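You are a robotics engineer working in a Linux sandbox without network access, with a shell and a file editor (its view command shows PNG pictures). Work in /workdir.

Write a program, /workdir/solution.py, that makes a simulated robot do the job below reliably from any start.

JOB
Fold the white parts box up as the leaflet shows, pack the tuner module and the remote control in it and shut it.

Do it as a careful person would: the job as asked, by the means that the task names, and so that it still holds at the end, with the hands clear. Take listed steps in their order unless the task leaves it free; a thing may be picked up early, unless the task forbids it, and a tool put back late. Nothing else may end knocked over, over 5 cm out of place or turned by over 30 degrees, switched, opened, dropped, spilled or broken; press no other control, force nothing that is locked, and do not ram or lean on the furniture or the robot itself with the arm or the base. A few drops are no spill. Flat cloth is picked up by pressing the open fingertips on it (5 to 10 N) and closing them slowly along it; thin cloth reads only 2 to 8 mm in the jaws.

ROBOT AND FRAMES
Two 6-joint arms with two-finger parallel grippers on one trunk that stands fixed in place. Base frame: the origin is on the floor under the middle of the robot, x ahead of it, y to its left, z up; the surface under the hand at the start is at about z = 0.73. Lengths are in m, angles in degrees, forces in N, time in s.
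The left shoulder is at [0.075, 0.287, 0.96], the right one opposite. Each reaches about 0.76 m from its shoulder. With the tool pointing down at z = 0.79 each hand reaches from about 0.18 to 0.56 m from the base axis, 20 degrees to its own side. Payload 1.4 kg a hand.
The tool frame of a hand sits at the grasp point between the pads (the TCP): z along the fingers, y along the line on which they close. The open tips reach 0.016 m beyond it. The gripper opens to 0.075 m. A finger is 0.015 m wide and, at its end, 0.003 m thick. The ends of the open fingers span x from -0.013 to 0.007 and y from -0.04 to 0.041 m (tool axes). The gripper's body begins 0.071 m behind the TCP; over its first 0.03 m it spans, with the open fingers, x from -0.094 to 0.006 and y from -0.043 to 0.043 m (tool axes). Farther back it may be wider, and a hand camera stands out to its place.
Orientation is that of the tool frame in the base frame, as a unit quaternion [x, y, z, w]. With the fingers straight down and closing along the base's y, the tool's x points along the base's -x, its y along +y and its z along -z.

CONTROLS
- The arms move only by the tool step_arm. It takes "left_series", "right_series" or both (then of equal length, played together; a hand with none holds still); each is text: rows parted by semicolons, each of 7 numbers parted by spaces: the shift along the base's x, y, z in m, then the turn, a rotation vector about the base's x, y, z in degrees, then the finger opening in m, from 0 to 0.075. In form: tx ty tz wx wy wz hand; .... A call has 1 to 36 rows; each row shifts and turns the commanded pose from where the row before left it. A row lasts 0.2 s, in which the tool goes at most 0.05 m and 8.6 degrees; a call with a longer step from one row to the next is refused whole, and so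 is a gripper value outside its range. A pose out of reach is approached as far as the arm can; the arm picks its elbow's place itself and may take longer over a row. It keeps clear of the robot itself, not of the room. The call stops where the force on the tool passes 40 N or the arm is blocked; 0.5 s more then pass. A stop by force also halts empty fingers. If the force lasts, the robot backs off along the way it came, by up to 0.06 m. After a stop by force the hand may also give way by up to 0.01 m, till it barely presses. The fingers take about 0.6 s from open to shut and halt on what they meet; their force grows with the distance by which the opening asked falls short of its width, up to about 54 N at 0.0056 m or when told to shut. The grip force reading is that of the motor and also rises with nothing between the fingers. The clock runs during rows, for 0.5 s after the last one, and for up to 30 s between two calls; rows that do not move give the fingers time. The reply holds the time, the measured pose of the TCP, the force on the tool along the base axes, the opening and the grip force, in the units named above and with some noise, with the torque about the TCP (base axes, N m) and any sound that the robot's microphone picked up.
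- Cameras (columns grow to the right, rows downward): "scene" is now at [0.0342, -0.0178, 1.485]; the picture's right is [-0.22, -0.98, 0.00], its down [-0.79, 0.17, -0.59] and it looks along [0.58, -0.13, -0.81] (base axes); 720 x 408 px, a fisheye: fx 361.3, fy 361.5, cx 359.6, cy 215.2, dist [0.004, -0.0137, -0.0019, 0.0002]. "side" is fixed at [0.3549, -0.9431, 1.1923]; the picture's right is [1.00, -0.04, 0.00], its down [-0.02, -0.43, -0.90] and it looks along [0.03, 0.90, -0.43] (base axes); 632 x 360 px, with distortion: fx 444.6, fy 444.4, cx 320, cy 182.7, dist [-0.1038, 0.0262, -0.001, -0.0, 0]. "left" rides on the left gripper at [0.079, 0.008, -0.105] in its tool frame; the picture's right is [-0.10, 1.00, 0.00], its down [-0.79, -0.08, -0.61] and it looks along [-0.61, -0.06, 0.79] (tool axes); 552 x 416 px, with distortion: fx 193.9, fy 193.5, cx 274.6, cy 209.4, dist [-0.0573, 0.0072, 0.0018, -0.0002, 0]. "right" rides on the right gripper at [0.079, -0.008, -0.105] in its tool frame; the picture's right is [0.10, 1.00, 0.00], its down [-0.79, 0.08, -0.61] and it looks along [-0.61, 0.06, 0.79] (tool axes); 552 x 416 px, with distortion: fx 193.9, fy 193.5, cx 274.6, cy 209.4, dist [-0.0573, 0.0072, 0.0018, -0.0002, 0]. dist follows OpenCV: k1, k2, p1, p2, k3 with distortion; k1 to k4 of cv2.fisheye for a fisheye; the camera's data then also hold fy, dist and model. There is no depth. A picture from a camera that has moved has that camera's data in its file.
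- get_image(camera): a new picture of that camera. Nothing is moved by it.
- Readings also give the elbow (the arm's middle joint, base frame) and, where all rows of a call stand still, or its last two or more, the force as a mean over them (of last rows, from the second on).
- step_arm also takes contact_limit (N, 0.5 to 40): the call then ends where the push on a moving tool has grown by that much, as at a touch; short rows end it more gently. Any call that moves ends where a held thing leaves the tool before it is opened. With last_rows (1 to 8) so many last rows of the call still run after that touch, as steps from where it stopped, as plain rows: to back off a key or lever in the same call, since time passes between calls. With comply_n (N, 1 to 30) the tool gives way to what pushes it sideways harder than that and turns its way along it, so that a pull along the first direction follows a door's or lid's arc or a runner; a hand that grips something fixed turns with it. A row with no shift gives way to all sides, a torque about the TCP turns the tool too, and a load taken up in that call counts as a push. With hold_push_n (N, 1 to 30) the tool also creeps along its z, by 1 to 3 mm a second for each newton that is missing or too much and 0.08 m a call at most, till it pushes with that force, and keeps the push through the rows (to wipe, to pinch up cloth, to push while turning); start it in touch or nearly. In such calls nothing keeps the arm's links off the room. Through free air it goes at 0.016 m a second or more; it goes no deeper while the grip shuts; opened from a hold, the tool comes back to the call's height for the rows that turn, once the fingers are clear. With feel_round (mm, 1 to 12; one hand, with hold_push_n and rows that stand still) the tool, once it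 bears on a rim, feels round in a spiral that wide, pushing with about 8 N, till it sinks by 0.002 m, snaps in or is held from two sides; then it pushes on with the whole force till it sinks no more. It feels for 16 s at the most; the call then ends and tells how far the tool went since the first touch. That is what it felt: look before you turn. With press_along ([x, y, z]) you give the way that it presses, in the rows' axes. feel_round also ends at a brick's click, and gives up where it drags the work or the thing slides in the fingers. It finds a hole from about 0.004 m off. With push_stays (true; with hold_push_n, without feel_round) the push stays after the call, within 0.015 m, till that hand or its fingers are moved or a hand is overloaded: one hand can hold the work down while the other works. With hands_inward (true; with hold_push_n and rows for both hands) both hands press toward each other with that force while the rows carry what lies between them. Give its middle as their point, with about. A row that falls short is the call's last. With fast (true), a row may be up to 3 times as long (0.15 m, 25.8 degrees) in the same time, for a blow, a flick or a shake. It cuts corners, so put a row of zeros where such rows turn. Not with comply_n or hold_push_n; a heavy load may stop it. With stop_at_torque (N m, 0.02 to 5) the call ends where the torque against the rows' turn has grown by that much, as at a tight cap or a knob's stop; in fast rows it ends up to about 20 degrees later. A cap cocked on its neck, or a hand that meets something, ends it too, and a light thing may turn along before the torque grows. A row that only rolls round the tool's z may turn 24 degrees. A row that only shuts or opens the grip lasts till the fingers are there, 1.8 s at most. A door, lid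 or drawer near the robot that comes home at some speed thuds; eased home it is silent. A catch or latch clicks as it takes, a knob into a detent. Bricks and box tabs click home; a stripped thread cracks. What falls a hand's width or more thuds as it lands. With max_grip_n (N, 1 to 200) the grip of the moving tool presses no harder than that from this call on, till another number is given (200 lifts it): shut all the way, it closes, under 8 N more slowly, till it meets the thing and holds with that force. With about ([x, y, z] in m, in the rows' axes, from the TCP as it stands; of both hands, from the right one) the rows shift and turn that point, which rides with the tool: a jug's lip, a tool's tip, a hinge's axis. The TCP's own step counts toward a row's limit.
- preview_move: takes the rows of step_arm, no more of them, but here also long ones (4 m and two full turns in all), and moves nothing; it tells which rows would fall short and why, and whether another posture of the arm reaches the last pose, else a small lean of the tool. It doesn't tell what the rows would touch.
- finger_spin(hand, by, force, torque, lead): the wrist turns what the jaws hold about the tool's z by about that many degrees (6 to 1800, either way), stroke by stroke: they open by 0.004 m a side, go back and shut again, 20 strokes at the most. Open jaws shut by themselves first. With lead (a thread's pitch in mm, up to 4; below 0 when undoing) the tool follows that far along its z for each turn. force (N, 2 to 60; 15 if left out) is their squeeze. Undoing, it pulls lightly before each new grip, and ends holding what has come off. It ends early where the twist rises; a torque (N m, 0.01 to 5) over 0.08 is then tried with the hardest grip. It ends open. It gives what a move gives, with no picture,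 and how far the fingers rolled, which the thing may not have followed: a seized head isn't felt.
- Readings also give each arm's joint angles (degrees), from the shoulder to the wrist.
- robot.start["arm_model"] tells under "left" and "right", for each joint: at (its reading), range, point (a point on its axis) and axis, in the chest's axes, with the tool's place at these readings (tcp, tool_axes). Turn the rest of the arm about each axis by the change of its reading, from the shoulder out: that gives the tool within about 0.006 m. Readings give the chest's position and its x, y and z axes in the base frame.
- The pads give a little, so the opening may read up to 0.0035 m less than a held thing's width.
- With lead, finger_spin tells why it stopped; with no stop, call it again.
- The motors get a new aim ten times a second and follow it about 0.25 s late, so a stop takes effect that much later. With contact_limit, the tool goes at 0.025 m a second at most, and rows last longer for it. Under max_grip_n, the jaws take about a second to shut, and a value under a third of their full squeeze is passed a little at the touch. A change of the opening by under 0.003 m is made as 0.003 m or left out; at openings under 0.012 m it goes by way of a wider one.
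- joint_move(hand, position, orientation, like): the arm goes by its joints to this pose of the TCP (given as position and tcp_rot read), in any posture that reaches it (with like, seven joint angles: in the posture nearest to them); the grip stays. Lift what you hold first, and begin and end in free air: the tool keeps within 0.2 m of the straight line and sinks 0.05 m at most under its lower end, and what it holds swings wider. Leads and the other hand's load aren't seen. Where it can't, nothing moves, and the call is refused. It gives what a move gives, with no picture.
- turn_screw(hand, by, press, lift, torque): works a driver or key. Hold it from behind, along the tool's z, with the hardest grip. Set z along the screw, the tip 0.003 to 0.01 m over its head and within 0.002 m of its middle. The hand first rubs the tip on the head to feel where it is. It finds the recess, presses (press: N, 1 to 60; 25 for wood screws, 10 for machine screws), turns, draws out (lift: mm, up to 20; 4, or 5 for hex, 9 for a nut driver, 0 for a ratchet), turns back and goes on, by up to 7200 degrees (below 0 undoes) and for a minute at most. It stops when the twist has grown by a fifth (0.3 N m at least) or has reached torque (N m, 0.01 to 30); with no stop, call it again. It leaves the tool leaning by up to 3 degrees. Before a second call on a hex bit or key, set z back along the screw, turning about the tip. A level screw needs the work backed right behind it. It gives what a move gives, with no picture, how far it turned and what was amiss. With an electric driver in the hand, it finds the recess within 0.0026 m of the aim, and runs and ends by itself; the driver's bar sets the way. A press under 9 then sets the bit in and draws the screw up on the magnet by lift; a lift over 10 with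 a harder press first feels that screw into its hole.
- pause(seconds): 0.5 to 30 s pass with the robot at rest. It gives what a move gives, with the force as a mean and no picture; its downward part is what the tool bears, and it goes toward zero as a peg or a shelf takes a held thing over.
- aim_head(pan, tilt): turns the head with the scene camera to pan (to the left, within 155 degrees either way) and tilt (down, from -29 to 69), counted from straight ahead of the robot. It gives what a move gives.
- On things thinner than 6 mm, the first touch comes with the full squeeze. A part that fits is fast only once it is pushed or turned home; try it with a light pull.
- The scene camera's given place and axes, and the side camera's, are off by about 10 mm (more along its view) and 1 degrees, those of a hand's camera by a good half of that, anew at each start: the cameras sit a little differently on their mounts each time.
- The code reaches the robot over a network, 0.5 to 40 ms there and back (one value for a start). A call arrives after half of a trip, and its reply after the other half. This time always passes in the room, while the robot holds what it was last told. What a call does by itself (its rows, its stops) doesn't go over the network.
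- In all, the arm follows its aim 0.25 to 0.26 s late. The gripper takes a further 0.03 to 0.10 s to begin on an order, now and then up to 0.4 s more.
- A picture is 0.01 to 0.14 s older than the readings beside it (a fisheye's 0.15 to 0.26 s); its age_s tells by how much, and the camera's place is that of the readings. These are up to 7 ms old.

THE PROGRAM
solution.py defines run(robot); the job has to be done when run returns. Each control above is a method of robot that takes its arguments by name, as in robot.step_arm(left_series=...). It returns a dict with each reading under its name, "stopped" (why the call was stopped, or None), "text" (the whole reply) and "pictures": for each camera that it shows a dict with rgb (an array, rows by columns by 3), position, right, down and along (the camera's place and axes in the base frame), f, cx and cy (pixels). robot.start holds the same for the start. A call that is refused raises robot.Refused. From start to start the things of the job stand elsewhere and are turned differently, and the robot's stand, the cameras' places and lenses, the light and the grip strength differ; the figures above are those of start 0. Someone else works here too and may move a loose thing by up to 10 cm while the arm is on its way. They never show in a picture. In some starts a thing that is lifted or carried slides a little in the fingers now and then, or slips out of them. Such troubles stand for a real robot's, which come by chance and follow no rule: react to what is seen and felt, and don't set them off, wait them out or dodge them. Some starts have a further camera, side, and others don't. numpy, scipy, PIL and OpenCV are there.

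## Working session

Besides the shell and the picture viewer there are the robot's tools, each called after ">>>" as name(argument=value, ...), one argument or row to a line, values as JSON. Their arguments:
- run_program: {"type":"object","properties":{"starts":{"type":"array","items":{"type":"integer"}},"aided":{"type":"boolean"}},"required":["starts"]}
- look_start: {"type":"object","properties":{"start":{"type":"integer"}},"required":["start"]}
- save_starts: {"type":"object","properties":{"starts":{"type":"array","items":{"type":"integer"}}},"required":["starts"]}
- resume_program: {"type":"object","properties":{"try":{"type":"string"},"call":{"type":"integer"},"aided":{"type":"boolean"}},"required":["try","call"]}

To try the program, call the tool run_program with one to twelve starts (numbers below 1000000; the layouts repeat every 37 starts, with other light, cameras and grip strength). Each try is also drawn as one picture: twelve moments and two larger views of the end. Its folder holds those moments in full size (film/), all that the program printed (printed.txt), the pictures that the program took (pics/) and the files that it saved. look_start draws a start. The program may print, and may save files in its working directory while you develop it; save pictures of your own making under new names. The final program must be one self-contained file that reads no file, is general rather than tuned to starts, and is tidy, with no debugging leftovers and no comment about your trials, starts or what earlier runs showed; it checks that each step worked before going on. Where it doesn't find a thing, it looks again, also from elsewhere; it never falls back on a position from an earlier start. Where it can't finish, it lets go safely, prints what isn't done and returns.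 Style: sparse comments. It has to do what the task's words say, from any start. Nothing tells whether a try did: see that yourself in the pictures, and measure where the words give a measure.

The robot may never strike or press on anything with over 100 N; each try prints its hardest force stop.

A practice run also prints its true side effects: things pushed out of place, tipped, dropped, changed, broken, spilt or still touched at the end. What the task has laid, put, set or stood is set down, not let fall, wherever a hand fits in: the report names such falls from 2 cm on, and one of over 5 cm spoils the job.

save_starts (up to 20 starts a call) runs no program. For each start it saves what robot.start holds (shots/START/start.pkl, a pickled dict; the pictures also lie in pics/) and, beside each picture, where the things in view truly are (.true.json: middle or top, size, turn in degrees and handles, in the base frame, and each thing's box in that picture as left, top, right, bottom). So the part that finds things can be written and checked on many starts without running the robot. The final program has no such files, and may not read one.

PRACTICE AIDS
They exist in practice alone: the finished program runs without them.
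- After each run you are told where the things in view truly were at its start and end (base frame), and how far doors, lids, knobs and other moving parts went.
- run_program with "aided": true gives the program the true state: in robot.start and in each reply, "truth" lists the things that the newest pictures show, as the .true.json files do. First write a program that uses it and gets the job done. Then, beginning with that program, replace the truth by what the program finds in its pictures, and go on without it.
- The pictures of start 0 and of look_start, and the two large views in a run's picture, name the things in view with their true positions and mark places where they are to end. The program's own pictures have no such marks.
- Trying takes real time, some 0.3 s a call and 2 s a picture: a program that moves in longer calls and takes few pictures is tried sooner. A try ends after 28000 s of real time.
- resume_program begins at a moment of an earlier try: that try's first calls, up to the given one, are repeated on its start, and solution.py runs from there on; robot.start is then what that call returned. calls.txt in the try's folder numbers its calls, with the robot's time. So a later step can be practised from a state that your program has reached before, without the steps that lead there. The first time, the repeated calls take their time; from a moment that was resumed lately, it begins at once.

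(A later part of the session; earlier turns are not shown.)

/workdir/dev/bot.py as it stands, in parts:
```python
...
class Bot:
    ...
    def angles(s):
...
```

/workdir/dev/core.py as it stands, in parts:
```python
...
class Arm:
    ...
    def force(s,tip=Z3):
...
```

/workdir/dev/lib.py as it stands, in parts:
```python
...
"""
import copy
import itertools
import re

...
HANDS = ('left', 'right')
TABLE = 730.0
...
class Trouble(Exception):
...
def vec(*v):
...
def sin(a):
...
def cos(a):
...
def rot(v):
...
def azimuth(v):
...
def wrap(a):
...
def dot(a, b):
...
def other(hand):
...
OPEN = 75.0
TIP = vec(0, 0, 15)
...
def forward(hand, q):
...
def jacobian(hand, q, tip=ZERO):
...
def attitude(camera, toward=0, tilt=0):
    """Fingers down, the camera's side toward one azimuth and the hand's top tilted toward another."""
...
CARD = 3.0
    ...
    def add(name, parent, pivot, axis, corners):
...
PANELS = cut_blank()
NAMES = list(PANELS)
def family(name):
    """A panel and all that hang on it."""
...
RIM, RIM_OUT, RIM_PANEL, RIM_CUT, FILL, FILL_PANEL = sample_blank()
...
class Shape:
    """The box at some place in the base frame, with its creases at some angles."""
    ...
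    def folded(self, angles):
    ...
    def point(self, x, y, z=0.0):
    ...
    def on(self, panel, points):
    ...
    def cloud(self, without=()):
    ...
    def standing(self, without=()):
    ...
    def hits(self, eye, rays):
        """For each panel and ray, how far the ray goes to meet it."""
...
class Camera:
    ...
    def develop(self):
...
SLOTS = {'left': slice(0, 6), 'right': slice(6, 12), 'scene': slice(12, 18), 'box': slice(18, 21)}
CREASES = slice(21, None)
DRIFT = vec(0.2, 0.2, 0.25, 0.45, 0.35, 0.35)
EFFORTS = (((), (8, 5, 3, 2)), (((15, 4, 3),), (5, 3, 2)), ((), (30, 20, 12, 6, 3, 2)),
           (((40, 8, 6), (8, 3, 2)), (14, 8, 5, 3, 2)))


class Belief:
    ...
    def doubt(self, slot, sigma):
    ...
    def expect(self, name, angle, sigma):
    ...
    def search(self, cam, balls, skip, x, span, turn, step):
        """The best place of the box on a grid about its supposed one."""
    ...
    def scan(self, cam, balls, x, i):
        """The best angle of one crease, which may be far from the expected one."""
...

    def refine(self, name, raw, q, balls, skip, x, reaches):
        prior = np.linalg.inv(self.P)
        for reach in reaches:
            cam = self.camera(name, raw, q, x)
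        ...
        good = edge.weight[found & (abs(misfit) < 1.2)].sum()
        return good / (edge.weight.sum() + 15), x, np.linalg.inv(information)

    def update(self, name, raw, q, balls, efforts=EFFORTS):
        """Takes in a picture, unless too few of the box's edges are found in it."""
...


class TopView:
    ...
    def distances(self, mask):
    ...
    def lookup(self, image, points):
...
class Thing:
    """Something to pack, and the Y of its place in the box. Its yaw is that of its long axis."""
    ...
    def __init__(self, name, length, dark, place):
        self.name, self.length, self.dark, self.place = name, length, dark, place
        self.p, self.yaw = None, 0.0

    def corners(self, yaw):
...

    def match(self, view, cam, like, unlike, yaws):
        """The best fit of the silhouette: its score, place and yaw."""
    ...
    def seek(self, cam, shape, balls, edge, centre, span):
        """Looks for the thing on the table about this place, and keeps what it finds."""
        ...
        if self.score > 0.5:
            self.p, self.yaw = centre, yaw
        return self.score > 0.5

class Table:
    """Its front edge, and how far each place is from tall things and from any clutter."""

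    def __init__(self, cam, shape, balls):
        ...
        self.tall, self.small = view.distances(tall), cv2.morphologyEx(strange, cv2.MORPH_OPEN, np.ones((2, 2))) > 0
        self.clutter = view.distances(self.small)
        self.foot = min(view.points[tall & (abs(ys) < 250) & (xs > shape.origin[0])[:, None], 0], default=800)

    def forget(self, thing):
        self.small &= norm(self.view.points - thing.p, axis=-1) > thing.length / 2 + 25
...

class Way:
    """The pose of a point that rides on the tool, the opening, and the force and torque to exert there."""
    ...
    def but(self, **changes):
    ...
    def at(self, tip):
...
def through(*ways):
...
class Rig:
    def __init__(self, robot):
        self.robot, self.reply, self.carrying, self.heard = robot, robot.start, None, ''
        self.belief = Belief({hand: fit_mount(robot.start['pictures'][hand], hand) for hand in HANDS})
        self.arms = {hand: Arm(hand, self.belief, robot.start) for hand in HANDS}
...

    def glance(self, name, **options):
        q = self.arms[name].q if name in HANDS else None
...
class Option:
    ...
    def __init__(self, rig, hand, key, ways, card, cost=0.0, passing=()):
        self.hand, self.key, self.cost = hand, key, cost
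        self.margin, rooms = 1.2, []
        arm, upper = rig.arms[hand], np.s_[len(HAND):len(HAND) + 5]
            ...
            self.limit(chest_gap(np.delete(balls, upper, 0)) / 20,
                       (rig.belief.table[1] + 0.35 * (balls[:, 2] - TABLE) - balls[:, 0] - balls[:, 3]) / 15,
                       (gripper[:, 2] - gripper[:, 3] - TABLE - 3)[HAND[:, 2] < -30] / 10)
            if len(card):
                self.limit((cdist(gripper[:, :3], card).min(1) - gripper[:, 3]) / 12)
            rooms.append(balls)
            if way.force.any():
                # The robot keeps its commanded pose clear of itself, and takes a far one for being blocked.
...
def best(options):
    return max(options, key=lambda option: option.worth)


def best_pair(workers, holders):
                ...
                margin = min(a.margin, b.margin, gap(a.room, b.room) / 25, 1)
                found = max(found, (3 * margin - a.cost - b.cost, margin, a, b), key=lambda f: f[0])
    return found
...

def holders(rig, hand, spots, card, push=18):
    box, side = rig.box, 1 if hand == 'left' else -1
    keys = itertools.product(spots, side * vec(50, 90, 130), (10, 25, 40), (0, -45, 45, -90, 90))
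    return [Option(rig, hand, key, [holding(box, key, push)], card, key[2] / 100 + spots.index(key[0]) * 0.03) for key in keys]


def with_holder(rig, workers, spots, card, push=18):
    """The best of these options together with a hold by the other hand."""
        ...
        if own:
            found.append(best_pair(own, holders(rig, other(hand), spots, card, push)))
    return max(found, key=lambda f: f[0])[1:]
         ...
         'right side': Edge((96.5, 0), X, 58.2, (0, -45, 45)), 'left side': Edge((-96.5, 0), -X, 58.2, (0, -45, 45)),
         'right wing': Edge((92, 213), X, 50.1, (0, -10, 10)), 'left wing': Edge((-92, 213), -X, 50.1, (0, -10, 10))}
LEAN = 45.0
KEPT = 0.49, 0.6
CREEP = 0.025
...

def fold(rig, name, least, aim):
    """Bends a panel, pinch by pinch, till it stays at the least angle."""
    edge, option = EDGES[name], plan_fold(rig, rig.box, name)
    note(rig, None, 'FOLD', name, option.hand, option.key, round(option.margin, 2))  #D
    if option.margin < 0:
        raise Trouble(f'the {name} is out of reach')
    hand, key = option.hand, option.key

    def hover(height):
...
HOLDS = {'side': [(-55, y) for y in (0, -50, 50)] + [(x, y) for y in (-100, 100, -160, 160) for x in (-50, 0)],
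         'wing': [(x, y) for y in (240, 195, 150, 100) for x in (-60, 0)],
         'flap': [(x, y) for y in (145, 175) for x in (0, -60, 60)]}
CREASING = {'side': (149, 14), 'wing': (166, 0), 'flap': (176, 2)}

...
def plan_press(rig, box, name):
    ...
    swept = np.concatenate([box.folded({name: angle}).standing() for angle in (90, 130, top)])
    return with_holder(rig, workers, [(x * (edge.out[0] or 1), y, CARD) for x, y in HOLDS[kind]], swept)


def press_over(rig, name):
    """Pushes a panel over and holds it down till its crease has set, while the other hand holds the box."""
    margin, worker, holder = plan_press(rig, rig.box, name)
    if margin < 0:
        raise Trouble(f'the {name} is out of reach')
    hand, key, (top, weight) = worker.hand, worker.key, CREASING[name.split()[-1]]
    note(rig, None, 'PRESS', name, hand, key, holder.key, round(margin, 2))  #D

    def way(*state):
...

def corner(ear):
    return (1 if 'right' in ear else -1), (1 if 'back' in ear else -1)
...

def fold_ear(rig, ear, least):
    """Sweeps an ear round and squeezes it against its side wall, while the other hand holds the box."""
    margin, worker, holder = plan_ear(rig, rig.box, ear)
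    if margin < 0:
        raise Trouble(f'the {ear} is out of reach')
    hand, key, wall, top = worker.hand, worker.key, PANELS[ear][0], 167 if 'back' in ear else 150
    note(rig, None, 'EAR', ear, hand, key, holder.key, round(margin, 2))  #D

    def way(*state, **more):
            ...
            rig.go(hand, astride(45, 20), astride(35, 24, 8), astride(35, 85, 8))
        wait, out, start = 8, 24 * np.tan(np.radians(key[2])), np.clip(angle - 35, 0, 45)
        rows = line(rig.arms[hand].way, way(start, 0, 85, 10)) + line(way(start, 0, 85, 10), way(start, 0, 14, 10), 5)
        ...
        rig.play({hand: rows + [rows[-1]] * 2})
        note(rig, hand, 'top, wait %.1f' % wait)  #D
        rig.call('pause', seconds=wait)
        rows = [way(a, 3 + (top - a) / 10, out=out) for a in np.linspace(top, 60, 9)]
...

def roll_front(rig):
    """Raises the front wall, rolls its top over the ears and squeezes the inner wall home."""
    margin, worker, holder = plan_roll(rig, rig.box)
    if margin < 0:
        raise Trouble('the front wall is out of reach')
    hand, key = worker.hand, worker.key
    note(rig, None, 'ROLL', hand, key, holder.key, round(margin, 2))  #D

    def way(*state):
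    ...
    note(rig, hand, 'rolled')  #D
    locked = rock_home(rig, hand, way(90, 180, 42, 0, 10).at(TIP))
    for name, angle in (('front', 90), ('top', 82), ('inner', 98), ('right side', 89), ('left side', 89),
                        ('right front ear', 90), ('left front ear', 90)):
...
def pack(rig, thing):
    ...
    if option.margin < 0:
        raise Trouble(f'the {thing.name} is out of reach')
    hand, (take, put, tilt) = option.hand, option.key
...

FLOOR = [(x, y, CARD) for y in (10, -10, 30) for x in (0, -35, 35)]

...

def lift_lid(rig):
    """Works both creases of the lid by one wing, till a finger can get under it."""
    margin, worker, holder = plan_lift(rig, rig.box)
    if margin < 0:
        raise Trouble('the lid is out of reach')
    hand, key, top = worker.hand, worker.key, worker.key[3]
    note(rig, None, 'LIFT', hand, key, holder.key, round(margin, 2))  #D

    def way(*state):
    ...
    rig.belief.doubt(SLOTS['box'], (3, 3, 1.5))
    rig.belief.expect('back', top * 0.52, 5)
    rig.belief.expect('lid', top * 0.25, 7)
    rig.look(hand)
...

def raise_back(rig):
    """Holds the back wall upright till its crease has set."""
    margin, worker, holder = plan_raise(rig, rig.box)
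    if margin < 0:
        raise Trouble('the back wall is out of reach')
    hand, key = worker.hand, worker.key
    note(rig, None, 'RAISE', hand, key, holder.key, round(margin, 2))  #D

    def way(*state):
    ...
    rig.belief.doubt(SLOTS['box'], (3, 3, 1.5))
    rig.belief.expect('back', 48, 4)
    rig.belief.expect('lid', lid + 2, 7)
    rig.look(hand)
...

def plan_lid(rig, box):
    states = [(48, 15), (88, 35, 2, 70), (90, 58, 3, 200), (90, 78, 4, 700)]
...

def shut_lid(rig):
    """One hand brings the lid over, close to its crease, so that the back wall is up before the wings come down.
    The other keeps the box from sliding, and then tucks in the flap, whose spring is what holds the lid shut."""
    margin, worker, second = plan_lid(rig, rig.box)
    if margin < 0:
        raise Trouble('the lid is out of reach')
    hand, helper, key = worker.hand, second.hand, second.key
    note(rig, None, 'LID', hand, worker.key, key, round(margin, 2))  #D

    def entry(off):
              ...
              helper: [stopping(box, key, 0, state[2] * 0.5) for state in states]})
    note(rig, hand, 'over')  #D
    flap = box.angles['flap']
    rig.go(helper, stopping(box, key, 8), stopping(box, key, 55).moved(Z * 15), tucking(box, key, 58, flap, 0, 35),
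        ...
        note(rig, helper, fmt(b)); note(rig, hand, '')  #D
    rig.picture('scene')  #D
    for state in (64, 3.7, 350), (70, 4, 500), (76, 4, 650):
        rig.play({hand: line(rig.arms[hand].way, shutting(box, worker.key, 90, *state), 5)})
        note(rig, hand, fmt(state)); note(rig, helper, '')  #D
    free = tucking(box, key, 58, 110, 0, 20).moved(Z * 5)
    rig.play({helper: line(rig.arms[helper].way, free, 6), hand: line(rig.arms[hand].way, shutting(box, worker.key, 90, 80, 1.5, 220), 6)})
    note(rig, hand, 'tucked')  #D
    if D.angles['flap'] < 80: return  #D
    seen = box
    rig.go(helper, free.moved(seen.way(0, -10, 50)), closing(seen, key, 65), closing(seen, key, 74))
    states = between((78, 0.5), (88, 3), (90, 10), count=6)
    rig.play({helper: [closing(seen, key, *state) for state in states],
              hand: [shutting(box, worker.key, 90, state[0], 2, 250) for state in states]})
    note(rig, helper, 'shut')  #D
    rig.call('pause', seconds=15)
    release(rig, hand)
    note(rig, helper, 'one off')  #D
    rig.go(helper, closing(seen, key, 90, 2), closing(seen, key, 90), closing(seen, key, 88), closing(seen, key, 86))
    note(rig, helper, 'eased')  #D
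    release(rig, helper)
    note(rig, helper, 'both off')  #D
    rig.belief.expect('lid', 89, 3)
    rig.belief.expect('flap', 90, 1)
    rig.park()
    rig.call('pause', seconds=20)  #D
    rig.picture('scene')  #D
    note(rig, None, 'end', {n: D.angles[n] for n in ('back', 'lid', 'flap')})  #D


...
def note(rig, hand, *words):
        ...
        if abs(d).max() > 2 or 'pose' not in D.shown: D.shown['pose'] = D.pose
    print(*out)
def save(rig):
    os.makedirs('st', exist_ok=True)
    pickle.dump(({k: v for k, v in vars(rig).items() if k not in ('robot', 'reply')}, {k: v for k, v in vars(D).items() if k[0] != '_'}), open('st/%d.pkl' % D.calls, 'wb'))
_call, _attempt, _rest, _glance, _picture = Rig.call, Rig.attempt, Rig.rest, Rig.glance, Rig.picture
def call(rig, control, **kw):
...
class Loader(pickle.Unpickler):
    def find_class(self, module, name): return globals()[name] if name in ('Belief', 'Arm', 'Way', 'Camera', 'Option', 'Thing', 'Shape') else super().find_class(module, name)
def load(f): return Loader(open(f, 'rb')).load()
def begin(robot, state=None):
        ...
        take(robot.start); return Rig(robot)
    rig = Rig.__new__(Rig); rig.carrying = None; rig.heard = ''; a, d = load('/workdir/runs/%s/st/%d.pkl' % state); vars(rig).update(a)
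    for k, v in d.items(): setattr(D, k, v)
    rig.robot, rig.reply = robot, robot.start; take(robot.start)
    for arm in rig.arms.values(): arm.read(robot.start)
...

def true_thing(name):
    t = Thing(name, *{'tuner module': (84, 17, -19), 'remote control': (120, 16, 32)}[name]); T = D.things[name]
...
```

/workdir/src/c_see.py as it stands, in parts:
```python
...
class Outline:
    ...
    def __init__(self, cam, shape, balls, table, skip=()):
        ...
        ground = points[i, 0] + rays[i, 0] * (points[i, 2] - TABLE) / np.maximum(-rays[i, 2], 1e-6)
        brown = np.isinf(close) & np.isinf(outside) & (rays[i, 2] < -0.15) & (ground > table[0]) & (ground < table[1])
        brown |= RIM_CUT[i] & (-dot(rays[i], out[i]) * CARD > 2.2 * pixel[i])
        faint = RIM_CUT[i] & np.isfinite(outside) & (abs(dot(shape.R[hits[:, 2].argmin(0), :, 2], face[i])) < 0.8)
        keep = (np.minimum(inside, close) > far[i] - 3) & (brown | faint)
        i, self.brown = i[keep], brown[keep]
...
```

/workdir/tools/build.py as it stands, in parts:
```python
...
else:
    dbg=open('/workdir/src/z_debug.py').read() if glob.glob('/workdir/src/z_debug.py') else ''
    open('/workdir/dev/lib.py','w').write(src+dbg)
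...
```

```bash
cd /workdir; cp src/c_see.py /tmp/c_see_old.py; python - <<'E'
p='src/c_see.py'; s=open(p).read()
s=s.replace('''        brown = np.isinf(close) & np.isinf(outside) & (rays[i, 2] < -0.15) & (ground > table[0]) & (ground < table[1])
        brown |= RIM_CUT[i] & (-dot(rays[i], out[i]) * CARD > 2.2 * pixel[i])
        faint = RIM_CUT[i] & np.isfinite(outside) & (abs(dot(shape.R[hits[:, 2].argmin(0), :, 2], face[i])) < 0.8)
''','''        free, shaded = np.isinf(close) & np.isinf(outside), (face[i, 2] < 0.3) & (dot(face, shape.R[RIM_PANEL, :, 2])[i] < 0)
        brown = free & (rays[i, 2] < -0.15) & (ground > table[0]) & (ground < table[1]) & (face[i, 2] > -0.3)
        brown |= RIM_CUT[i] & (-dot(rays[i], out[i]) * CARD > 2.2 * pixel[i])
        faint = RIM_CUT[i] & np.isfinite(outside) & (abs(dot(shape.R[hits[:, 2].argmin(0), :, 2], face[i])) < 0.8)
        faint |= free & (points[i, 2] > TABLE + 8)
        brown &= ~(shaded & (points[i, 2] < TABLE + 8))
''')
open(p,'w').write(s)
E
python tools/build.py lib; export OMP_NUM_THREADS=1;  python /tmp/reg.py new '032*' '039*' '046*' '055*' '059*' | grep -v start17
```

```text
271 fail 11 share pct [0.2, 0.5, 0.7, 0.75, 0.83] pos rms [5.93, 3.14, 0.76] worst angle pct [ 1.7  2.9  4.1 11.1] n>6 21
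032_start26/p_043_right.pkl True 0.60 -22.8 -7.2 0.0 {'Rside': 15}
032_start26/p_104_left.pkl True 0.47 1.8 -5.5 1.6 {}
032_start26/p_140_left.pkl True 0.47 1.8 -5.7 1.1 {}
032_start27/p_051_right.pkl True 0.62 7.9 0.7 0.1 {'RBear': 10, 'RFear': 10}
032_start7/p_042_right.pkl True 0.71 1.3 -0.1 0.1 {'RFear': 11, 'RBear': 11}
032_start7/p_102_right.pkl True 0.64 7.4 -1.7 -0.2 {'LFear': 8, 'LBear': 8}
039_start7/p_123_left.pkl True 0.61 -2.3 6.9 -0.4 {'RFear': 8}
046_start7/p_359_right.pkl True 0.49 -1.7 -1.5 0.4 {}
046_start7/p_367_right.pkl True 0.70 -1.4 -1.0 0.8 {'LBear': 8}
046_start7/p_371_left.pkl False 0.21 -1.5 -1.1 0.8 {'LBear': 8}
046_start7/p_373_left.pkl False 0.09 -1.5 -1.1 0.8 {'LBear': 8}
046_start7/p_378_left.pkl True 0.64 -1.4 -0.9 0.8 {'LBear': 8}
055_start7/p_384_right.pkl True 0.60 -2.7 -3.1 0.5 {'lid': -6, 'back': 10}
055_start7/p_434_left.pkl False 0.24 -2.3 -1.9 -0.2 {'lid': -5}
```

```bash
cd /workdir; python /tmp/o.py 032_start26/p_043_right 032_start7/p_042_right 032_start26/p_104_left 055_start7/p_384_right; python - <<'E'
import sys; sys.path.insert(0,'/workdir/dev')
from lib import *
for f in ('032_start26/p_043_right','032_start7/p_042_right','055_start7/p_384_right'):
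    P=load('runs/'+f+'.pkl'); B=P['belief']; sd=np.sqrt(np.diag(B.P)); print(f,B.x[18:21]-P['pose'],sd[18:21],{short(n):'%.0f+-%.0f/%.0f'%(B.x[21+i],sd[21+i],P['angles'].get(n,0)) for i,n in enumerate(NAMES[1:]) if sd[21+i]>2.5})
E
```

```text
032_start26/p_043_right True 0.60 -22.8 -7.2 0.0 {'Rside': '92/78'}
032_start7/p_042_right True 0.71 1.3 -0.1 0.1 {'RFear': '0/-11', 'RBear': '0/-11'}
032_start26/p_104_left True 0.47 1.8 -5.5 1.6 {'Rside': '63/60'}
055_start7/p_384_right True 0.60 -2.7 -3.1 0.5 {'top': '76/80', 'lid': '10/16', 'back': '25/15'}
032_start26/p_043_right [-36.7   1.8  -0.1] [4.9 5.1 1.8] {'Rside': '93+-12/78'}
032_start7/p_042_right [ 0.8  0.9 -0. ] [4.9 5.2 1.8] {'Rside': '93+-12/87'}
055_start7/p_384_right [-1.9 -3.6 -0. ] [3.3 3.4 1.5] {'top': '76+-3/80', 'inner': '99+-3/99', 'back': '30+-5/15', 'lid': '14+-7/16', 'RFear': '90+-4/90', 'LFear': '91+-4/90'}
```

View /workdir/view/m.png

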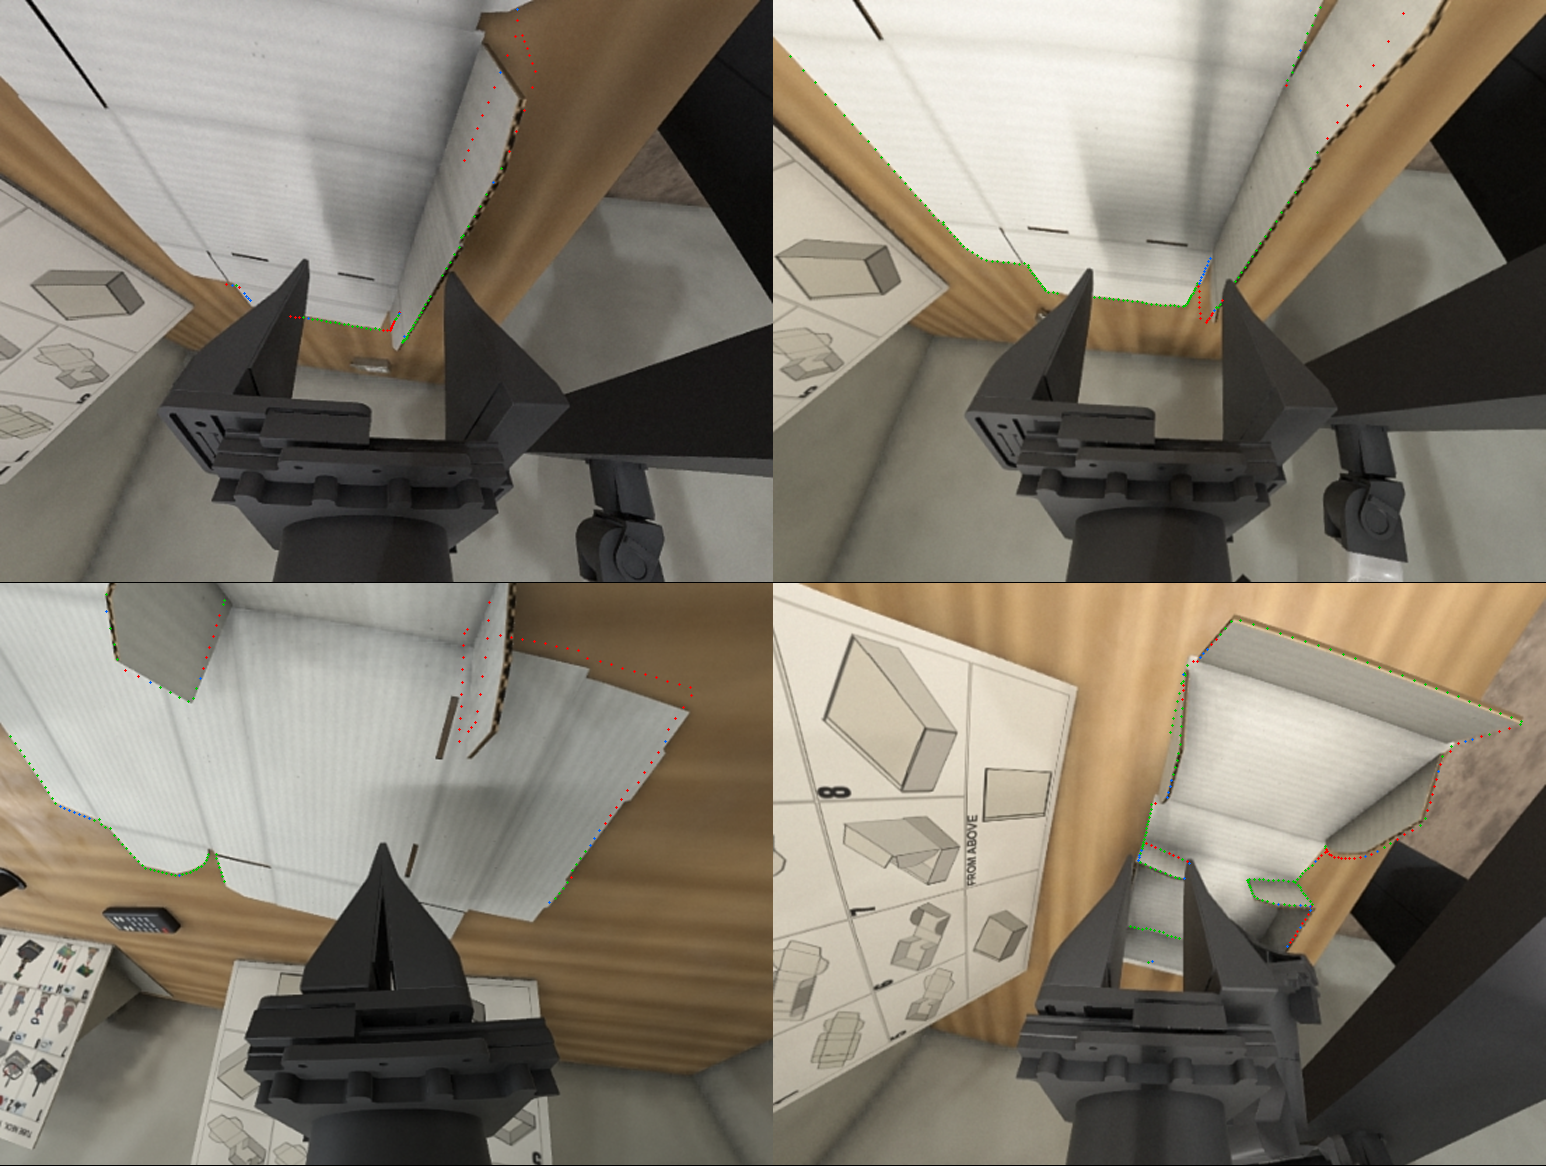

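```bash
cd /workdir; cp -r src /tmp/src_059; python - <<'E'
import re
def edit(p,*pairs):
    s=open(p).read()
    for a,b in pairs:
        assert s.count(a)==1,(p,a,s.count(a))
        s=s.replace(a,b)
    open(p,'w').write(s)
edit('src/a_arm.py',('import copy\n','import copy\nimport functools\n'))
edit('src/c_see.py',
('''EFFORTS = (((), (8, 5, 3, 2)), (((15, 4, 3),), (5, 3, 2)), ((), (30, 20, 12, 6, 3, 2)),
           (((40, 8, 6), (8, 3, 2)), (14, 8, 5, 3, 2)))
''','''# Ways to fit a picture: how far the box may have moved, the grids to search, the reaches of the edge search.
NEAR = ((0, (), (8, 5, 3, 2)), (4, ((15, 4, 3),), (5, 3, 2)), (8, (), (30, 20, 12, 6, 3, 2)),
        (16, ((40, 8, 6), (8, 3, 2)), (14, 8, 5, 3, 2)))
FAR = (*NEAR[:2], NEAR[3], (60, ((120, 30, 12), (18, 8, 5), (6, 3, 2)), (8, 5, 3, 2)))
ANYWHERE = [(100, ((span, 180, step), (24, 12, 6), (8, 3, 2)), (8, 5, 3, 2)) for span, step in ((165, 15), (220, 11))]
'''),
('''    def refine(self, name, raw, q, balls, skip, x, reaches):
        prior = np.linalg.inv(self.P)
''','''    def refine(self, name, raw, q, balls, skip, x, reaches, moved):
        prior = self.P.copy()
        prior[SLOTS['box'], SLOTS['box']] += np.diag(vec(moved, moved, moved / 3) ** 2)
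        prior = np.linalg.inv(prior)
'''),
('''        return good / (edge.weight.sum() + 15), x, np.linalg.inv(information)
''','''        return good / (edge.weight.sum() + 15), x, np.linalg.inv(information), moved
'''))
s=open('src/c_see.py').read(); a=s.index('    def update(')
s=s[:a]+'''    def update(self, name, raw, q, balls, efforts=NEAR, least=0.45):
        """Takes in a picture, unless too small a share of the box's edges is found in it."""
        if name in HANDS:
            self.doubt(SLOTS[name], DRIFT)
        self.doubt(CREASES, np.where(self.x[CREASES] > 5, 0.7, 0.05))
        loose = {i: panel for i, panel in enumerate(NAMES[1:], CREASES.start) if self.P[i, i] > 6.5 ** 2}
        skip, tries, before = [child for panel in loose.values() for child in family(panel)], [], self.x.copy()
        for moved, grids, reaches in efforts:
            x = self.x.copy()
            for grid in grids:
                self.search(self.camera(name, raw, q), balls, skip, x, *grid)
            tries.append(self.refine(name, raw, q, balls, skip, x, reaches, moved))
            if tries[-1][0] > 0.7:
                break
        self.share, x, P, moved = max(tries, key=lambda t: t[0] - 0.01 * t[3] ** 0.5)
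        if loose:
            for i in list(loose) * min(len(loose), 2):
                self.scan(self.camera(name, raw, q, x), balls, x, i)
            self.x[list(loose)] = x[list(loose)]
            self.share, x, P, _ = self.refine(name, raw, q, balls, (), x, (4, 3, 2), moved)
        self.x, self.P = (x, P) if self.share > least else (before, self.P)
        return self.share > least

    def touch(self, hand, q, tip, height):
        """Takes in that a fingertip rests on something of known height."""
        self.doubt(SLOTS[hand], 2 * DRIFT)
        q, slope = q + self.x[SLOTS[hand]], np.zeros(len(self.x))
        slope[SLOTS[hand]] = np.radians(jacobian(hand, q, tip)[2])
        (p, R), gain = forward(hand, q), self.P @ slope / (slope @ self.P @ slope + 1)
        self.x, self.P = self.x + gain * (height - (p + R @ tip)[2]), self.P - np.outer(gain, slope @ self.P)
'''
open('src/c_see.py','w').write(s)
edit('src/cb_table.py',
('''        self.p, self.yaw = None, 0.0
''','''        self.p, self.yaw, self.packed = None, 0.0, False
'''),
('''    def match(self''','''    def distance(self, points):
        local = abs((points - self.p - Z * 8) @ rot(Z * self.yaw)) - (self.length / 2 + 6, 21, 9)
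        return norm(np.maximum(local, 0), axis=-1)

    def match(self'''),
("self.p, self.yaw = centre, yaw\n","self.p, self.yaw = centre, self.yaw + wrap(2 * (yaw - self.yaw)) / 2\n"),
('''"""Its front edge, and how far each place is from tall things and from any clutter."""''','''"""Its front edge, how far each place is from tall things and from any clutter, and the things lying on it."""'''),
('''        self.clutter = view.distances(self.small)
''','''        self.clutter, self.things = view.distances(self.small), []
'''))
s=open('src/cb_table.py').read(); a=s.index('    def forget(')
s=s[:a]+'''    def single_out(self, thing):
        self.small &= norm(self.view.points - thing.p, axis=-1) > thing.length / 2 + 25
        self.clutter = self.view.distances(self.small)
        self.things.append(thing)

    def room(self, points):
        """How far points are from all that stands or lies here. The tall things lean back."""
        height = points[:, 2] - TABLE
        return np.min([self.view.lookup(self.tall, points - np.outer(height, X * 0.35)),
                       np.maximum(self.view.lookup(self.clutter, points), height - 45),
                       *(thing.distance(points) for thing in self.things)], 0)
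'''
open('src/cb_table.py','w').write(s)
edit('src/d_rig.py',
('''        self.robot, self.reply, self.carrying, self.heard = robot, robot.start, None, ''
''','''        self.robot, self.reply, self.heard = robot, robot.start, ''
        self.table, self.carrying, self.failed = None, None, set()
'''))
s=open('src/d_rig.py').read(); a=s.index('    def glance(')
s=s[:a]+'''    def shot(self, name):
        return name, self.picture(name), self.arms[name].q if name in HANDS else None, self.blockers(name)

    def glance(self, shot, *efforts, **options):
        found = self.belief.update(*shot, *efforts, **options)
        for arm in self.arms.values():
            if not arm.way.force.any():
                arm.way = arm.here()
        return found

    def look(self, hand):
        """Brings the belief up to date by the camera of a hand that is in free air, and in doubt by the head's too."""
        self.rest(hand)
        shot, before = self.shot(hand), self.box
        if not self.glance(shot, least=0.58):
            seen = self.glance(self.shot('scene'), FAR, least=0.5)
            if not self.glance(shot, least=0.42) and not seen:
                raise Trouble('the box is not where it was')
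        if norm(self.box.origin - before.origin) > 45 or abs(self.box.yaw - before.yaw) > 15:
            raise Trouble('the box has moved')

    def approach(self, hand, way):
        self.travel({hand: way})
        self.look(hand)

    def stand_back(self, pan=0):
        """Clears the head's view of the table."""
        self.travel({hand: Way(*forward(hand, LOOKOUT)) for hand in HANDS})
        self.call('aim_head', pan=pan, tilt=55)
        self.call('pause', seconds=0.5)
'''
s=s.replace('''class Way:''','''LOOKOUT = vec(-10, -23, 100, 78, 86, -9)


class Way:''',1)
open('src/d_rig.py','w').write(s)
edit('src/e_plan.py',
("self.hand, self.key, self.cost = hand, key, cost\n","self.hand, self.key = hand, tuple(key)\n        self.cost = cost + 1.5 * ((hand, self.key) in rig.failed)\n"),
('''                       (rig.belief.table[1] + 0.35 * (balls[:, 2] - TABLE) - balls[:, 0] - balls[:, 3]) / 15,
''','''                       (rig.table.room(balls[:, :3]) - balls[:, 3]) / 15,
'''),
('''            rooms.append(balls)
''','''            if way.force[2] < -8:
                self.limit((way.p[0] - rig.table.edge - 8) / 15)
            rooms.append(balls)
'''),
('''    return max(options, key=lambda option: option.worth)
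''','''    """The margin of the best option, and the option."""
    option = max(options, key=lambda option: option.worth - 9 * (option.margin < 0))
    return option.margin, option
'''),
('''                found = max(found, (3 * margin - a.cost - b.cost, margin, a, b), key=lambda f: f[0])''',
 '''                found = max(found, (3 * margin - a.cost - b.cost - 9 * (margin < 0), margin, a, b), key=lambda f: f[0])'''),
("    return [Option(rig, hand, key, [holding(box, key, push)], card, key[2] / 100 + spots.index(key[0]) * 0.03) for key in keys]",
 "    return [Option(rig, hand, key, [holding(box, key, push)], card, key[2] / 100 + spots.index(key[0]) * 0.03) for key in keys]"),
("def holders(rig, hand, spots, card, push=18):\n    box, side = rig.box, 1 if hand == 'left' else -1","def holders(rig, box, hand, spots, card, push=18):\n    side = 1 if hand == 'left' else -1"),
("def with_holder(rig, workers, spots, card, push=18):","def with_holder(rig, box, workers, spots, card):"),
("holders(rig, other(hand), spots, card, push)","holders(rig, box, other(hand), spots, card)"))
edit('src/f_fold.py',
(''', 'left wing': Edge((-92, 213), -X, 50.1, (0, -10, 10))}''',''', 'left wing': Edge((-92, 213), -X, 50.1, (0, -10, 10))}'''),
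('''def fold(rig, name, least, aim):
    """Bends a panel, pinch by pinch, till it stays at the least angle."""
    edge, option = EDGES[name], plan_fold(rig, rig.box, name)
    note(rig, None, 'FOLD', name, option.hand, option.key, round(option.margin, 2))  #D
    if option.margin < 0:
        raise Trouble(f'the {name} is out of reach')
    hand, key = option.hand, option.key
''','''def fold(rig, name, worker):
    """Bends a panel, pinch by pinch, till it stays at its least angle."""
    edge, hand, key, (least, aim) = EDGES[name], worker.hand, worker.key, BENDS[name.split()[-1]]
'''),
('LEAN = 45.0\n',"BENDS = {'side': (55, 90), 'wing': (55, 90), 'top': (10, 17), 'flap': (42, 55)}\nLEAN = 45.0\n"),
(''' for x in (-60, 0)],
         'flap': [(x, y) for y in (145, 175) for x in (0, -60, 60)]}''',''' for x in (-60, 0)]}'''),
(", 'flap': (176, 2)}","}"),
("return with_holder(rig, workers,","return with_holder(rig, box, workers,"),
('''def press_over(rig, name):''','''def press_over(rig, name, worker, holder):'''),
('''    margin, worker, holder = plan_press(rig, rig.box, name)
    if margin < 0:
        raise Trouble(f'the {name} is out of reach')
''',''),
('''    note(rig, None, 'PRESS', name, hand, key, holder.key, round(margin, 2))  #D
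''',''))
s=open('src/g_walls.py').read(); s=re.sub(r"    if box.angles\['front'\] > 60: return with_holder.*\n",'',s); s=s.replace('with_holder(rig, workers','with_holder(rig, box, workers'); open('src/g_walls.py','w').write(s)
edit('src/g_walls.py',
('def fold_ear(rig, ear, least):','def fold_ear(rig, ear, worker, holder):'),
('''    margin, worker, holder = plan_ear(rig, rig.box, ear)
    if margin < 0:
        raise Trouble(f'the {ear} is out of reach')
    hand, key, wall, top = worker.hand, worker.key, PANELS[ear][0], 167 if 'back' in ear else 150
    note(rig, None, 'EAR', ear, hand, key, holder.key, round(margin, 2))  #D
''','''    hand, key, wall, (least, top) = worker.hand, worker.key, PANELS[ear][0], EARS[ear.split()[1]]
'''),
('''def corner(ear):''','''# The least angle at which an ear has to stay, and how far it is bent for that.
EARS = {'front': (78, 150), 'back': (88, 167)}


def corner(ear):'''),
('''        wait, out, start = 8, 24 * np.tan''','''        out, start = 24 * np.tan'''),
("note(rig, hand, 'top, wait %.1f' % wait)","note(rig, hand, 'top')"),("seconds=wait","seconds=8"),
('def roll_front(rig):','def roll_front(rig, worker, holder):'),
('''    margin, worker, holder = plan_roll(rig, rig.box)
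    if margin < 0:
        raise Trouble('the front wall is out of reach')
''',''),
('''    note(rig, None, 'ROLL', hand, key, holder.key, round(margin, 2))  #D
''',''),
('''    locked = rock_home(rig, hand, way(90, 180, 42, 0, 10).at(TIP))
''','''    if not rock_home(rig, hand, way(90, 180, 42, 0, 10).at(TIP)):
        rig.belief.expect('front', 55, 20)
        expect_fold(rig, 'top', 100, 20)
        raise Trouble('the tabs of the front wall did not click home')
'''))
s=open('src/i_lid.py').read(); s=s.replace('with_holder(rig, workers','with_holder(rig, box, workers'); open('src/i_lid.py','w').write(s)
edit('src/i_lid.py',
('for y in (10, -10, 30) for x','for y in (10, -10, 30, -28) for x'),
('def lift_lid(rig):','def lift_lid(rig, worker, holder):'),
('''    margin, worker, holder = plan_lift(rig, rig.box)
    if margin < 0:
        raise Trouble('the lid is out of reach')
''',''),
("    note(rig, None, 'LIFT', hand, key, holder.key, round(margin, 2))  #D\n",''),
("top * 0.52, 5)","top * 0.21, 4)"),("top * 0.25, 7)","top * 0.2, 7)"),
('def raise_back(rig):','def raise_back(rig, worker, holder):'),
('''    margin, worker, holder = plan_raise(rig, rig.box)
    if margin < 0:
        raise Trouble('the back wall is out of reach')
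''',''),
("    note(rig, None, 'RAISE', hand, key, holder.key, round(margin, 2))  #D\n",''),
("expect('back', 48, 4)","expect('back', 46, 4)"),("lid + 2, 7)","lid + 5, 7)"),
('def shut_lid(rig):','def shut_lid(rig, worker, second):'),
('''    margin, worker, second = plan_lid(rig, rig.box)
    if margin < 0:
        raise Trouble('the lid is out of reach')
''',''),
("    note(rig, None, 'LID', hand, worker.key, key, round(margin, 2))  #D\n",''),
('''def plan_lid(rig, box):''','''def felt_lid(box, arm):
    """The lid's angle, from where a fingertip lies on it."""
    _, y, z = (arm.here().p - box.origin) @ box.axes
    return azimuth((z - 59.7, 71.5 - y)) + np.degrees(CARD / 2 / np.hypot(z - 59.7, 71.5 - y))


def plan_lid(rig, box):'''),
('''    note(rig, hand, 'over')  #D
''','''    note(rig, hand, 'over', fmt([felt_lid(box, rig.arms[hand])]))  #D
    rig.belief.expect('back', 62, 5)
    rig.belief.expect('lid', 40, 12)
    if felt_lid(box, rig.arms[hand]) < 45:
        raise Trouble('the wings did not go into the box')
'''))
s=open('src/i_lid.py').read(); a=s.index("    rig.picture('scene')  #D\n    for state in (64")
s=s[:a]+'''    for state in (64, 3.7, 350), (70, 4, 500), (76, 4, 650):
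        rig.play({hand: line(rig.arms[hand].way, shutting(box, worker.key, 90, *state), 5)})
        note(rig, hand, fmt(state), fmt([felt_lid(box, rig.arms[hand])])); note(rig, helper, '')  #D
    free = tucking(box, key, 58, 110, 0, 20).moved(Z * 5)
    rig.play({helper: line(rig.arms[helper].way, free, 6), hand: line(rig.arms[hand].way, shutting(box, worker.key, 90, 80, 1.5, 220), 6)})
    note(rig, hand, 'tucked', fmt([felt_lid(box, rig.arms[hand])]))  #D
    rig.belief.expect('flap', 62, 8)
    if felt_lid(box, rig.arms[hand]) < 75:
        raise Trouble('the flap did not go into the box')
    rig.go(helper, free.moved(box.way(0, -10, 50)), closing(box, key, 65), closing(box, key, 74))
    rig.play({helper: [closing(box, key, lid) for lid in np.linspace(76, 90, 8)],
              hand: line(rig.arms[hand].way, shutting(box, worker.key, 90, 88, 2, 200), 8)})
    for push in (1, 2, 3, 4.5, 6, 8):
        if felt_lid(box, rig.arms[helper]) < 90.5:
            rig.go(helper, closing(box, key, 92, push))
    note(rig, helper, 'shut', fmt([felt_lid(box, rig.arms[helper])]))  #D
    rig.call('pause', seconds=15)
    release(rig, hand)
    release(rig, helper)
    note(rig, helper, 'both off')  #D
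    for name, angle, sigma in (('back', 88, 2), ('lid', 88, 10), ('flap', 86, 2), ('right back ear', 92, 2), ('left back ear', 92, 2)):
        rig.belief.expect(name, angle, sigma)
    rig.park(hand)
    rig.park(helper)
    rig.call('pause', seconds=5)
    rig.look(helper)
'''
open('src/i_lid.py','w').write(s)
E
cat > src/h_pack.py <<'E'


# ---------------------------------------------------------------- packing

def grasping(spot, camera, tilt, opening, lean=0):
    R = rot(rot(Z * camera) @ X * lean) @ attitude(camera, camera, tilt)
    return Way(spot + Z * (2.5 + abs(sin(lean)) * opening / 2), R, TIP + X * 6 * np.sign(tilt), opening)


def taking(thing, key, opening=OPEN):
    turn, tilt, twist, off, lean = key[:5]
    return grasping(thing.p + rot(Z * (thing.yaw + turn)) @ X * off, thing.yaw + turn + twist, tilt, opening, lean)


def putting(box, thing, key, height=0.0, opening=Thing.width):
    return grasping(box.point(0, thing.place, CARD + height), box.yaw + key[5], key[1], opening)


def plan_put(rig, box, thing):
    card = box.standing()
    return best([Option(rig, hand, (turn, tilt), [putting(box, thing, (0, tilt, 0, 0, 0, turn), z, 49) for z in (0, 75)], card)
                 for hand, turn, tilt in itertools.product(HANDS, (0, 180), (20, 5, 35))])


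def plan_pack(rig, box, thing):
    """The grip, and the least height at which the thing can be carried to its place."""
    options, card = [], box.standing()
    for hand, turn, put, tilt in itertools.product(HANDS, (0, 180), (0, 180), (20, 5, 35, -10)):
        key = turn, tilt, 0, 0, 0, put
        first, last = taking(thing, key), putting(box, thing, key, 0, 49)
        ends = [first, first.moved(Z * 60), last, last.moved(Z * 60)]
        for height in (76, 120, 170, card[:, 2].max() - TABLE + 20):
            if Option(rig, hand, key, ends, card).margin > 0 or not options:
                path = through(first.moved(Z * height).but(opening=Thing.width), last.moved(Z * height))
                option = Option(rig, hand, (*key, height), ends + path[::2], card, abs(tilt - 20) / 40 + height / 100)
                load = [way.p + rot(Z * azimuth(way.R[:, 0])) @ X * t for way in path for t in np.linspace(-0.5, 0.5, 6) * (thing.length - 30)]
                option.limit((cdist(np.add(load, Z * 14), card).min() - 23) / 6)
                options.append(option)
    return best(options)


def plan_fetch(rig, box, thing):
    """A grip on a thing that is too far or too awkward to pack, and a nearer place to slide it to."""
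    options, card = [], box.cloud()
    for hand, turn, tilt, twist, off, lean in itertools.product(
            HANDS, (0, 180), (20, 35, 45, -10), (0, -20, 20, -35, 35), (0, thing.length / 2 - 20), (0, -8, 8)):
        first = taking(thing, (turn, tilt, twist, off, lean))
        cost = abs(tilt - 20) / 100 + abs(twist) / 70 + off / 150 + abs(lean) / 20
        options.append(Option(rig, hand, (turn, tilt, twist, off, lean), [first, first.moved(Z * 35)], card, cost))
    margin, option = best(options)
    hand, first = option.hand, taking(thing, option.key, Thing.width)
    home, goals = vec(400, 330 if hand == 'left' else -330, TABLE), []
    for way, length, turn in itertools.product(range(0, 360, 30), (25, 60, 100, 140), (0, -25, 25)):
        last = first.moved(rot(Z * way) @ X * length).but(R=rot(Z * turn) @ first.R)
        path = line(first, last, 4)
        load = np.array([w.p + rot(Z * azimuth(w.R[:, 0])) @ X * (option.key[3] + t * thing.length) for w in path for t in (-0.4, 0, 0.4)])
        goal = Option(rig, hand, (way, length, turn), path, card, norm(last.p - home) / 50 + abs(wrap(azimuth(last.R[:, 0]) - 180)) / 60)
        goal.limit(0.4, (rig.table.room(load) - 25) / 15, (cdist(load, card) - 30) / 15, (load[:, 0] - rig.table.edge - 25) / 15)
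        goals.append(goal)
    room, goal = best(goals)
    return min(margin, room), option, goal


def sight(rig, thing, shot, centre, span):
    name, picture, q, balls = shot
    found = thing.seek(rig.belief.camera(name, picture, q), rig.box, balls, rig.table.edge, centre, span)
    note_thing(rig, thing, name, found)  #D
    return found


def locate(rig, thing):
    """Looks for a thing all over the table, from one viewpoint after another."""
    for pan, name in ((0, 'scene'), (None, 'left'), (None, 'right'), (None, 'scene'), (30, 'scene'), (-30, 'scene')):
        rig.park() if pan is None else rig.stand_back(pan)
        if sight(rig, thing, rig.shot(name), vec(450, 0, TABLE), 680):
            return
    raise Trouble(f'the {thing.name} was not found')


def take(rig, thing, option):
    """Grips a thing, looking again and again on the way down. Gives up if it no longer lies as planned."""
    hand, key, arm, planned = option.hand, option.key, rig.arms[option.hand], copy.copy(thing)
    rig.park(other(hand))
    rig.travel({hand: taking(thing, key).moved(Z * 75)})
    for span, lower in ((130, 32), (130, 24), (40, None)):
        rig.rest(hand)
        last = thing.p
        if not sight(rig, thing, rig.shot(hand), thing.p, span):
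            raise Trouble(f'the {thing.name} is not where it was')
        if norm(thing.p - planned.p) > 50 or abs(thing.yaw - planned.yaw) > 20 or lower is None and norm(thing.p - last) > 25:
            rig.go(hand, arm.way.moved(Z * max(TABLE + 75 - arm.way.p[2], 0)))
            return False
        way = taking(thing, key)
        if lower == 32:
            rig.go(hand, way.moved(Z * 60), way.moved(Z * lower))
        elif lower:
            rig.go(hand, way.moved(Z * lower), way.moved(Z * 8), way, way.but(force=-Z * 3), way.but(force=-Z * 6))
            here = arm.here()
            note(rig, hand, 'touched')  #D
            finger = Y * OPEN / 2 * -np.sign(here.R[2, 1])
            rig.belief.touch(hand, arm.q, here.tip + finger, TABLE)
            here = arm.here()
            rig.go(hand, here, here.moved(Z * 4))
    rig.go(hand, way.moved(Z * 1), way)
    rig.play({hand: [taking(thing, key, 0.0)] * 7}, max_grip_n=30)
    note(rig, hand, 'grasped')  #D
    if not 12 < arm.width < 50:
        raise Trouble(f'the grip missed the {thing.name}')
    rig.carrying = hand, arm.way
    return True


def set_down(rig, hand, way, opening):
    width = rig.arms[hand].width
    rig.go(hand, way.moved(Z * 4), way, way.but(force=-Z * 4))
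    note(rig, hand, 'put')  #D
    held, rig.carrying, free = rig.arms[hand].width > 12, None, way.but(opening=min(max(opening, width + 7), OPEN))
    rig.play({hand: [free] * 3 + line(free, free.moved(Z * 80), 5)}, max_grip_n=200)
    return held


def fetch(rig, thing):
    margin, option, goal = plan_fetch(rig, rig.box, thing)
    note(rig, None, 'FETCH', option.hand, option.key, goal.key, round(margin, 2))  #D
    if margin < 0:
        raise Trouble(f'the {thing.name} is out of reach')
    if take(rig, thing, option):
        (way, length, turn), first = goal.key, rig.arms[option.hand].way
        last = first.moved(rot(Z * way) @ X * length).but(R=rot(Z * turn) @ first.R)
        rig.play({option.hand: line(first, last, 10)})
        set_down(rig, option.hand, last, OPEN)
        thing.yaw = azimuth(-last.R[:, 0])
        thing.p = (last.p + rot(Z * thing.yaw) @ X * -option.key[3]) * (1, 1, 0) + Z * TABLE
        if not sight(rig, thing, rig.shot(option.hand), thing.p, 80):
            raise Trouble(f'the {thing.name} is not where it was put')


def pack(rig, thing, _):
    rig.table.things = [other for other in rig.table.things if other is not thing]
    for _ in range(5):
        margin, option = plan_pack(rig, rig.box, thing)
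        note(rig, None, 'PACK', option.hand, option.key, round(margin, 2))  #D
        if margin < 0.15:
            fetch(rig, thing)
        elif take(rig, thing, option):
            break
    else:
        raise Trouble(f'the {thing.name} could not be taken')
    hand, key, height = option.hand, option.key, option.key[6]

    def over(height):
        return putting(rig.box, thing, key, height, 0.0)
    rig.go(hand, rig.arms[hand].way.moved(Z * height), over(height), over(76))
    rig.look(hand)
    if rig.arms[hand].width < 12:
        raise Trouble(f'the {thing.name} slipped out')
    rig.go(hand, over(70), over(25))
    thing.packed = set_down(rig, hand, over(0), 0)
    rig.park(hand)
    note(rig, None, 'packed', thing.packed, fmt((vec(*D.things[thing.name]['centre']) * 1000 - Shape(*D.pose, {}).origin) @ Shape(*D.pose, {}).axes))  #D
E
cat > src/j_place.py <<'E'


# ---------------------------------------------------------------- moving the box

def gripping(box, key, opening, off=0.0):
    """A side wall between the fingers."""
    wall, place, side, pitch = key[:4]
    edge = EDGES[wall]
    along = box.way(*edge.along)
    camera = azimuth(along * side)
    R = rot(along * (90 - box.angles[wall])) @ attitude(camera, camera, pitch)
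    spot = box.on(NAMES.index(wall), edge.middle + edge.along * place + edge.out * 34 + Z * CARD / 2)
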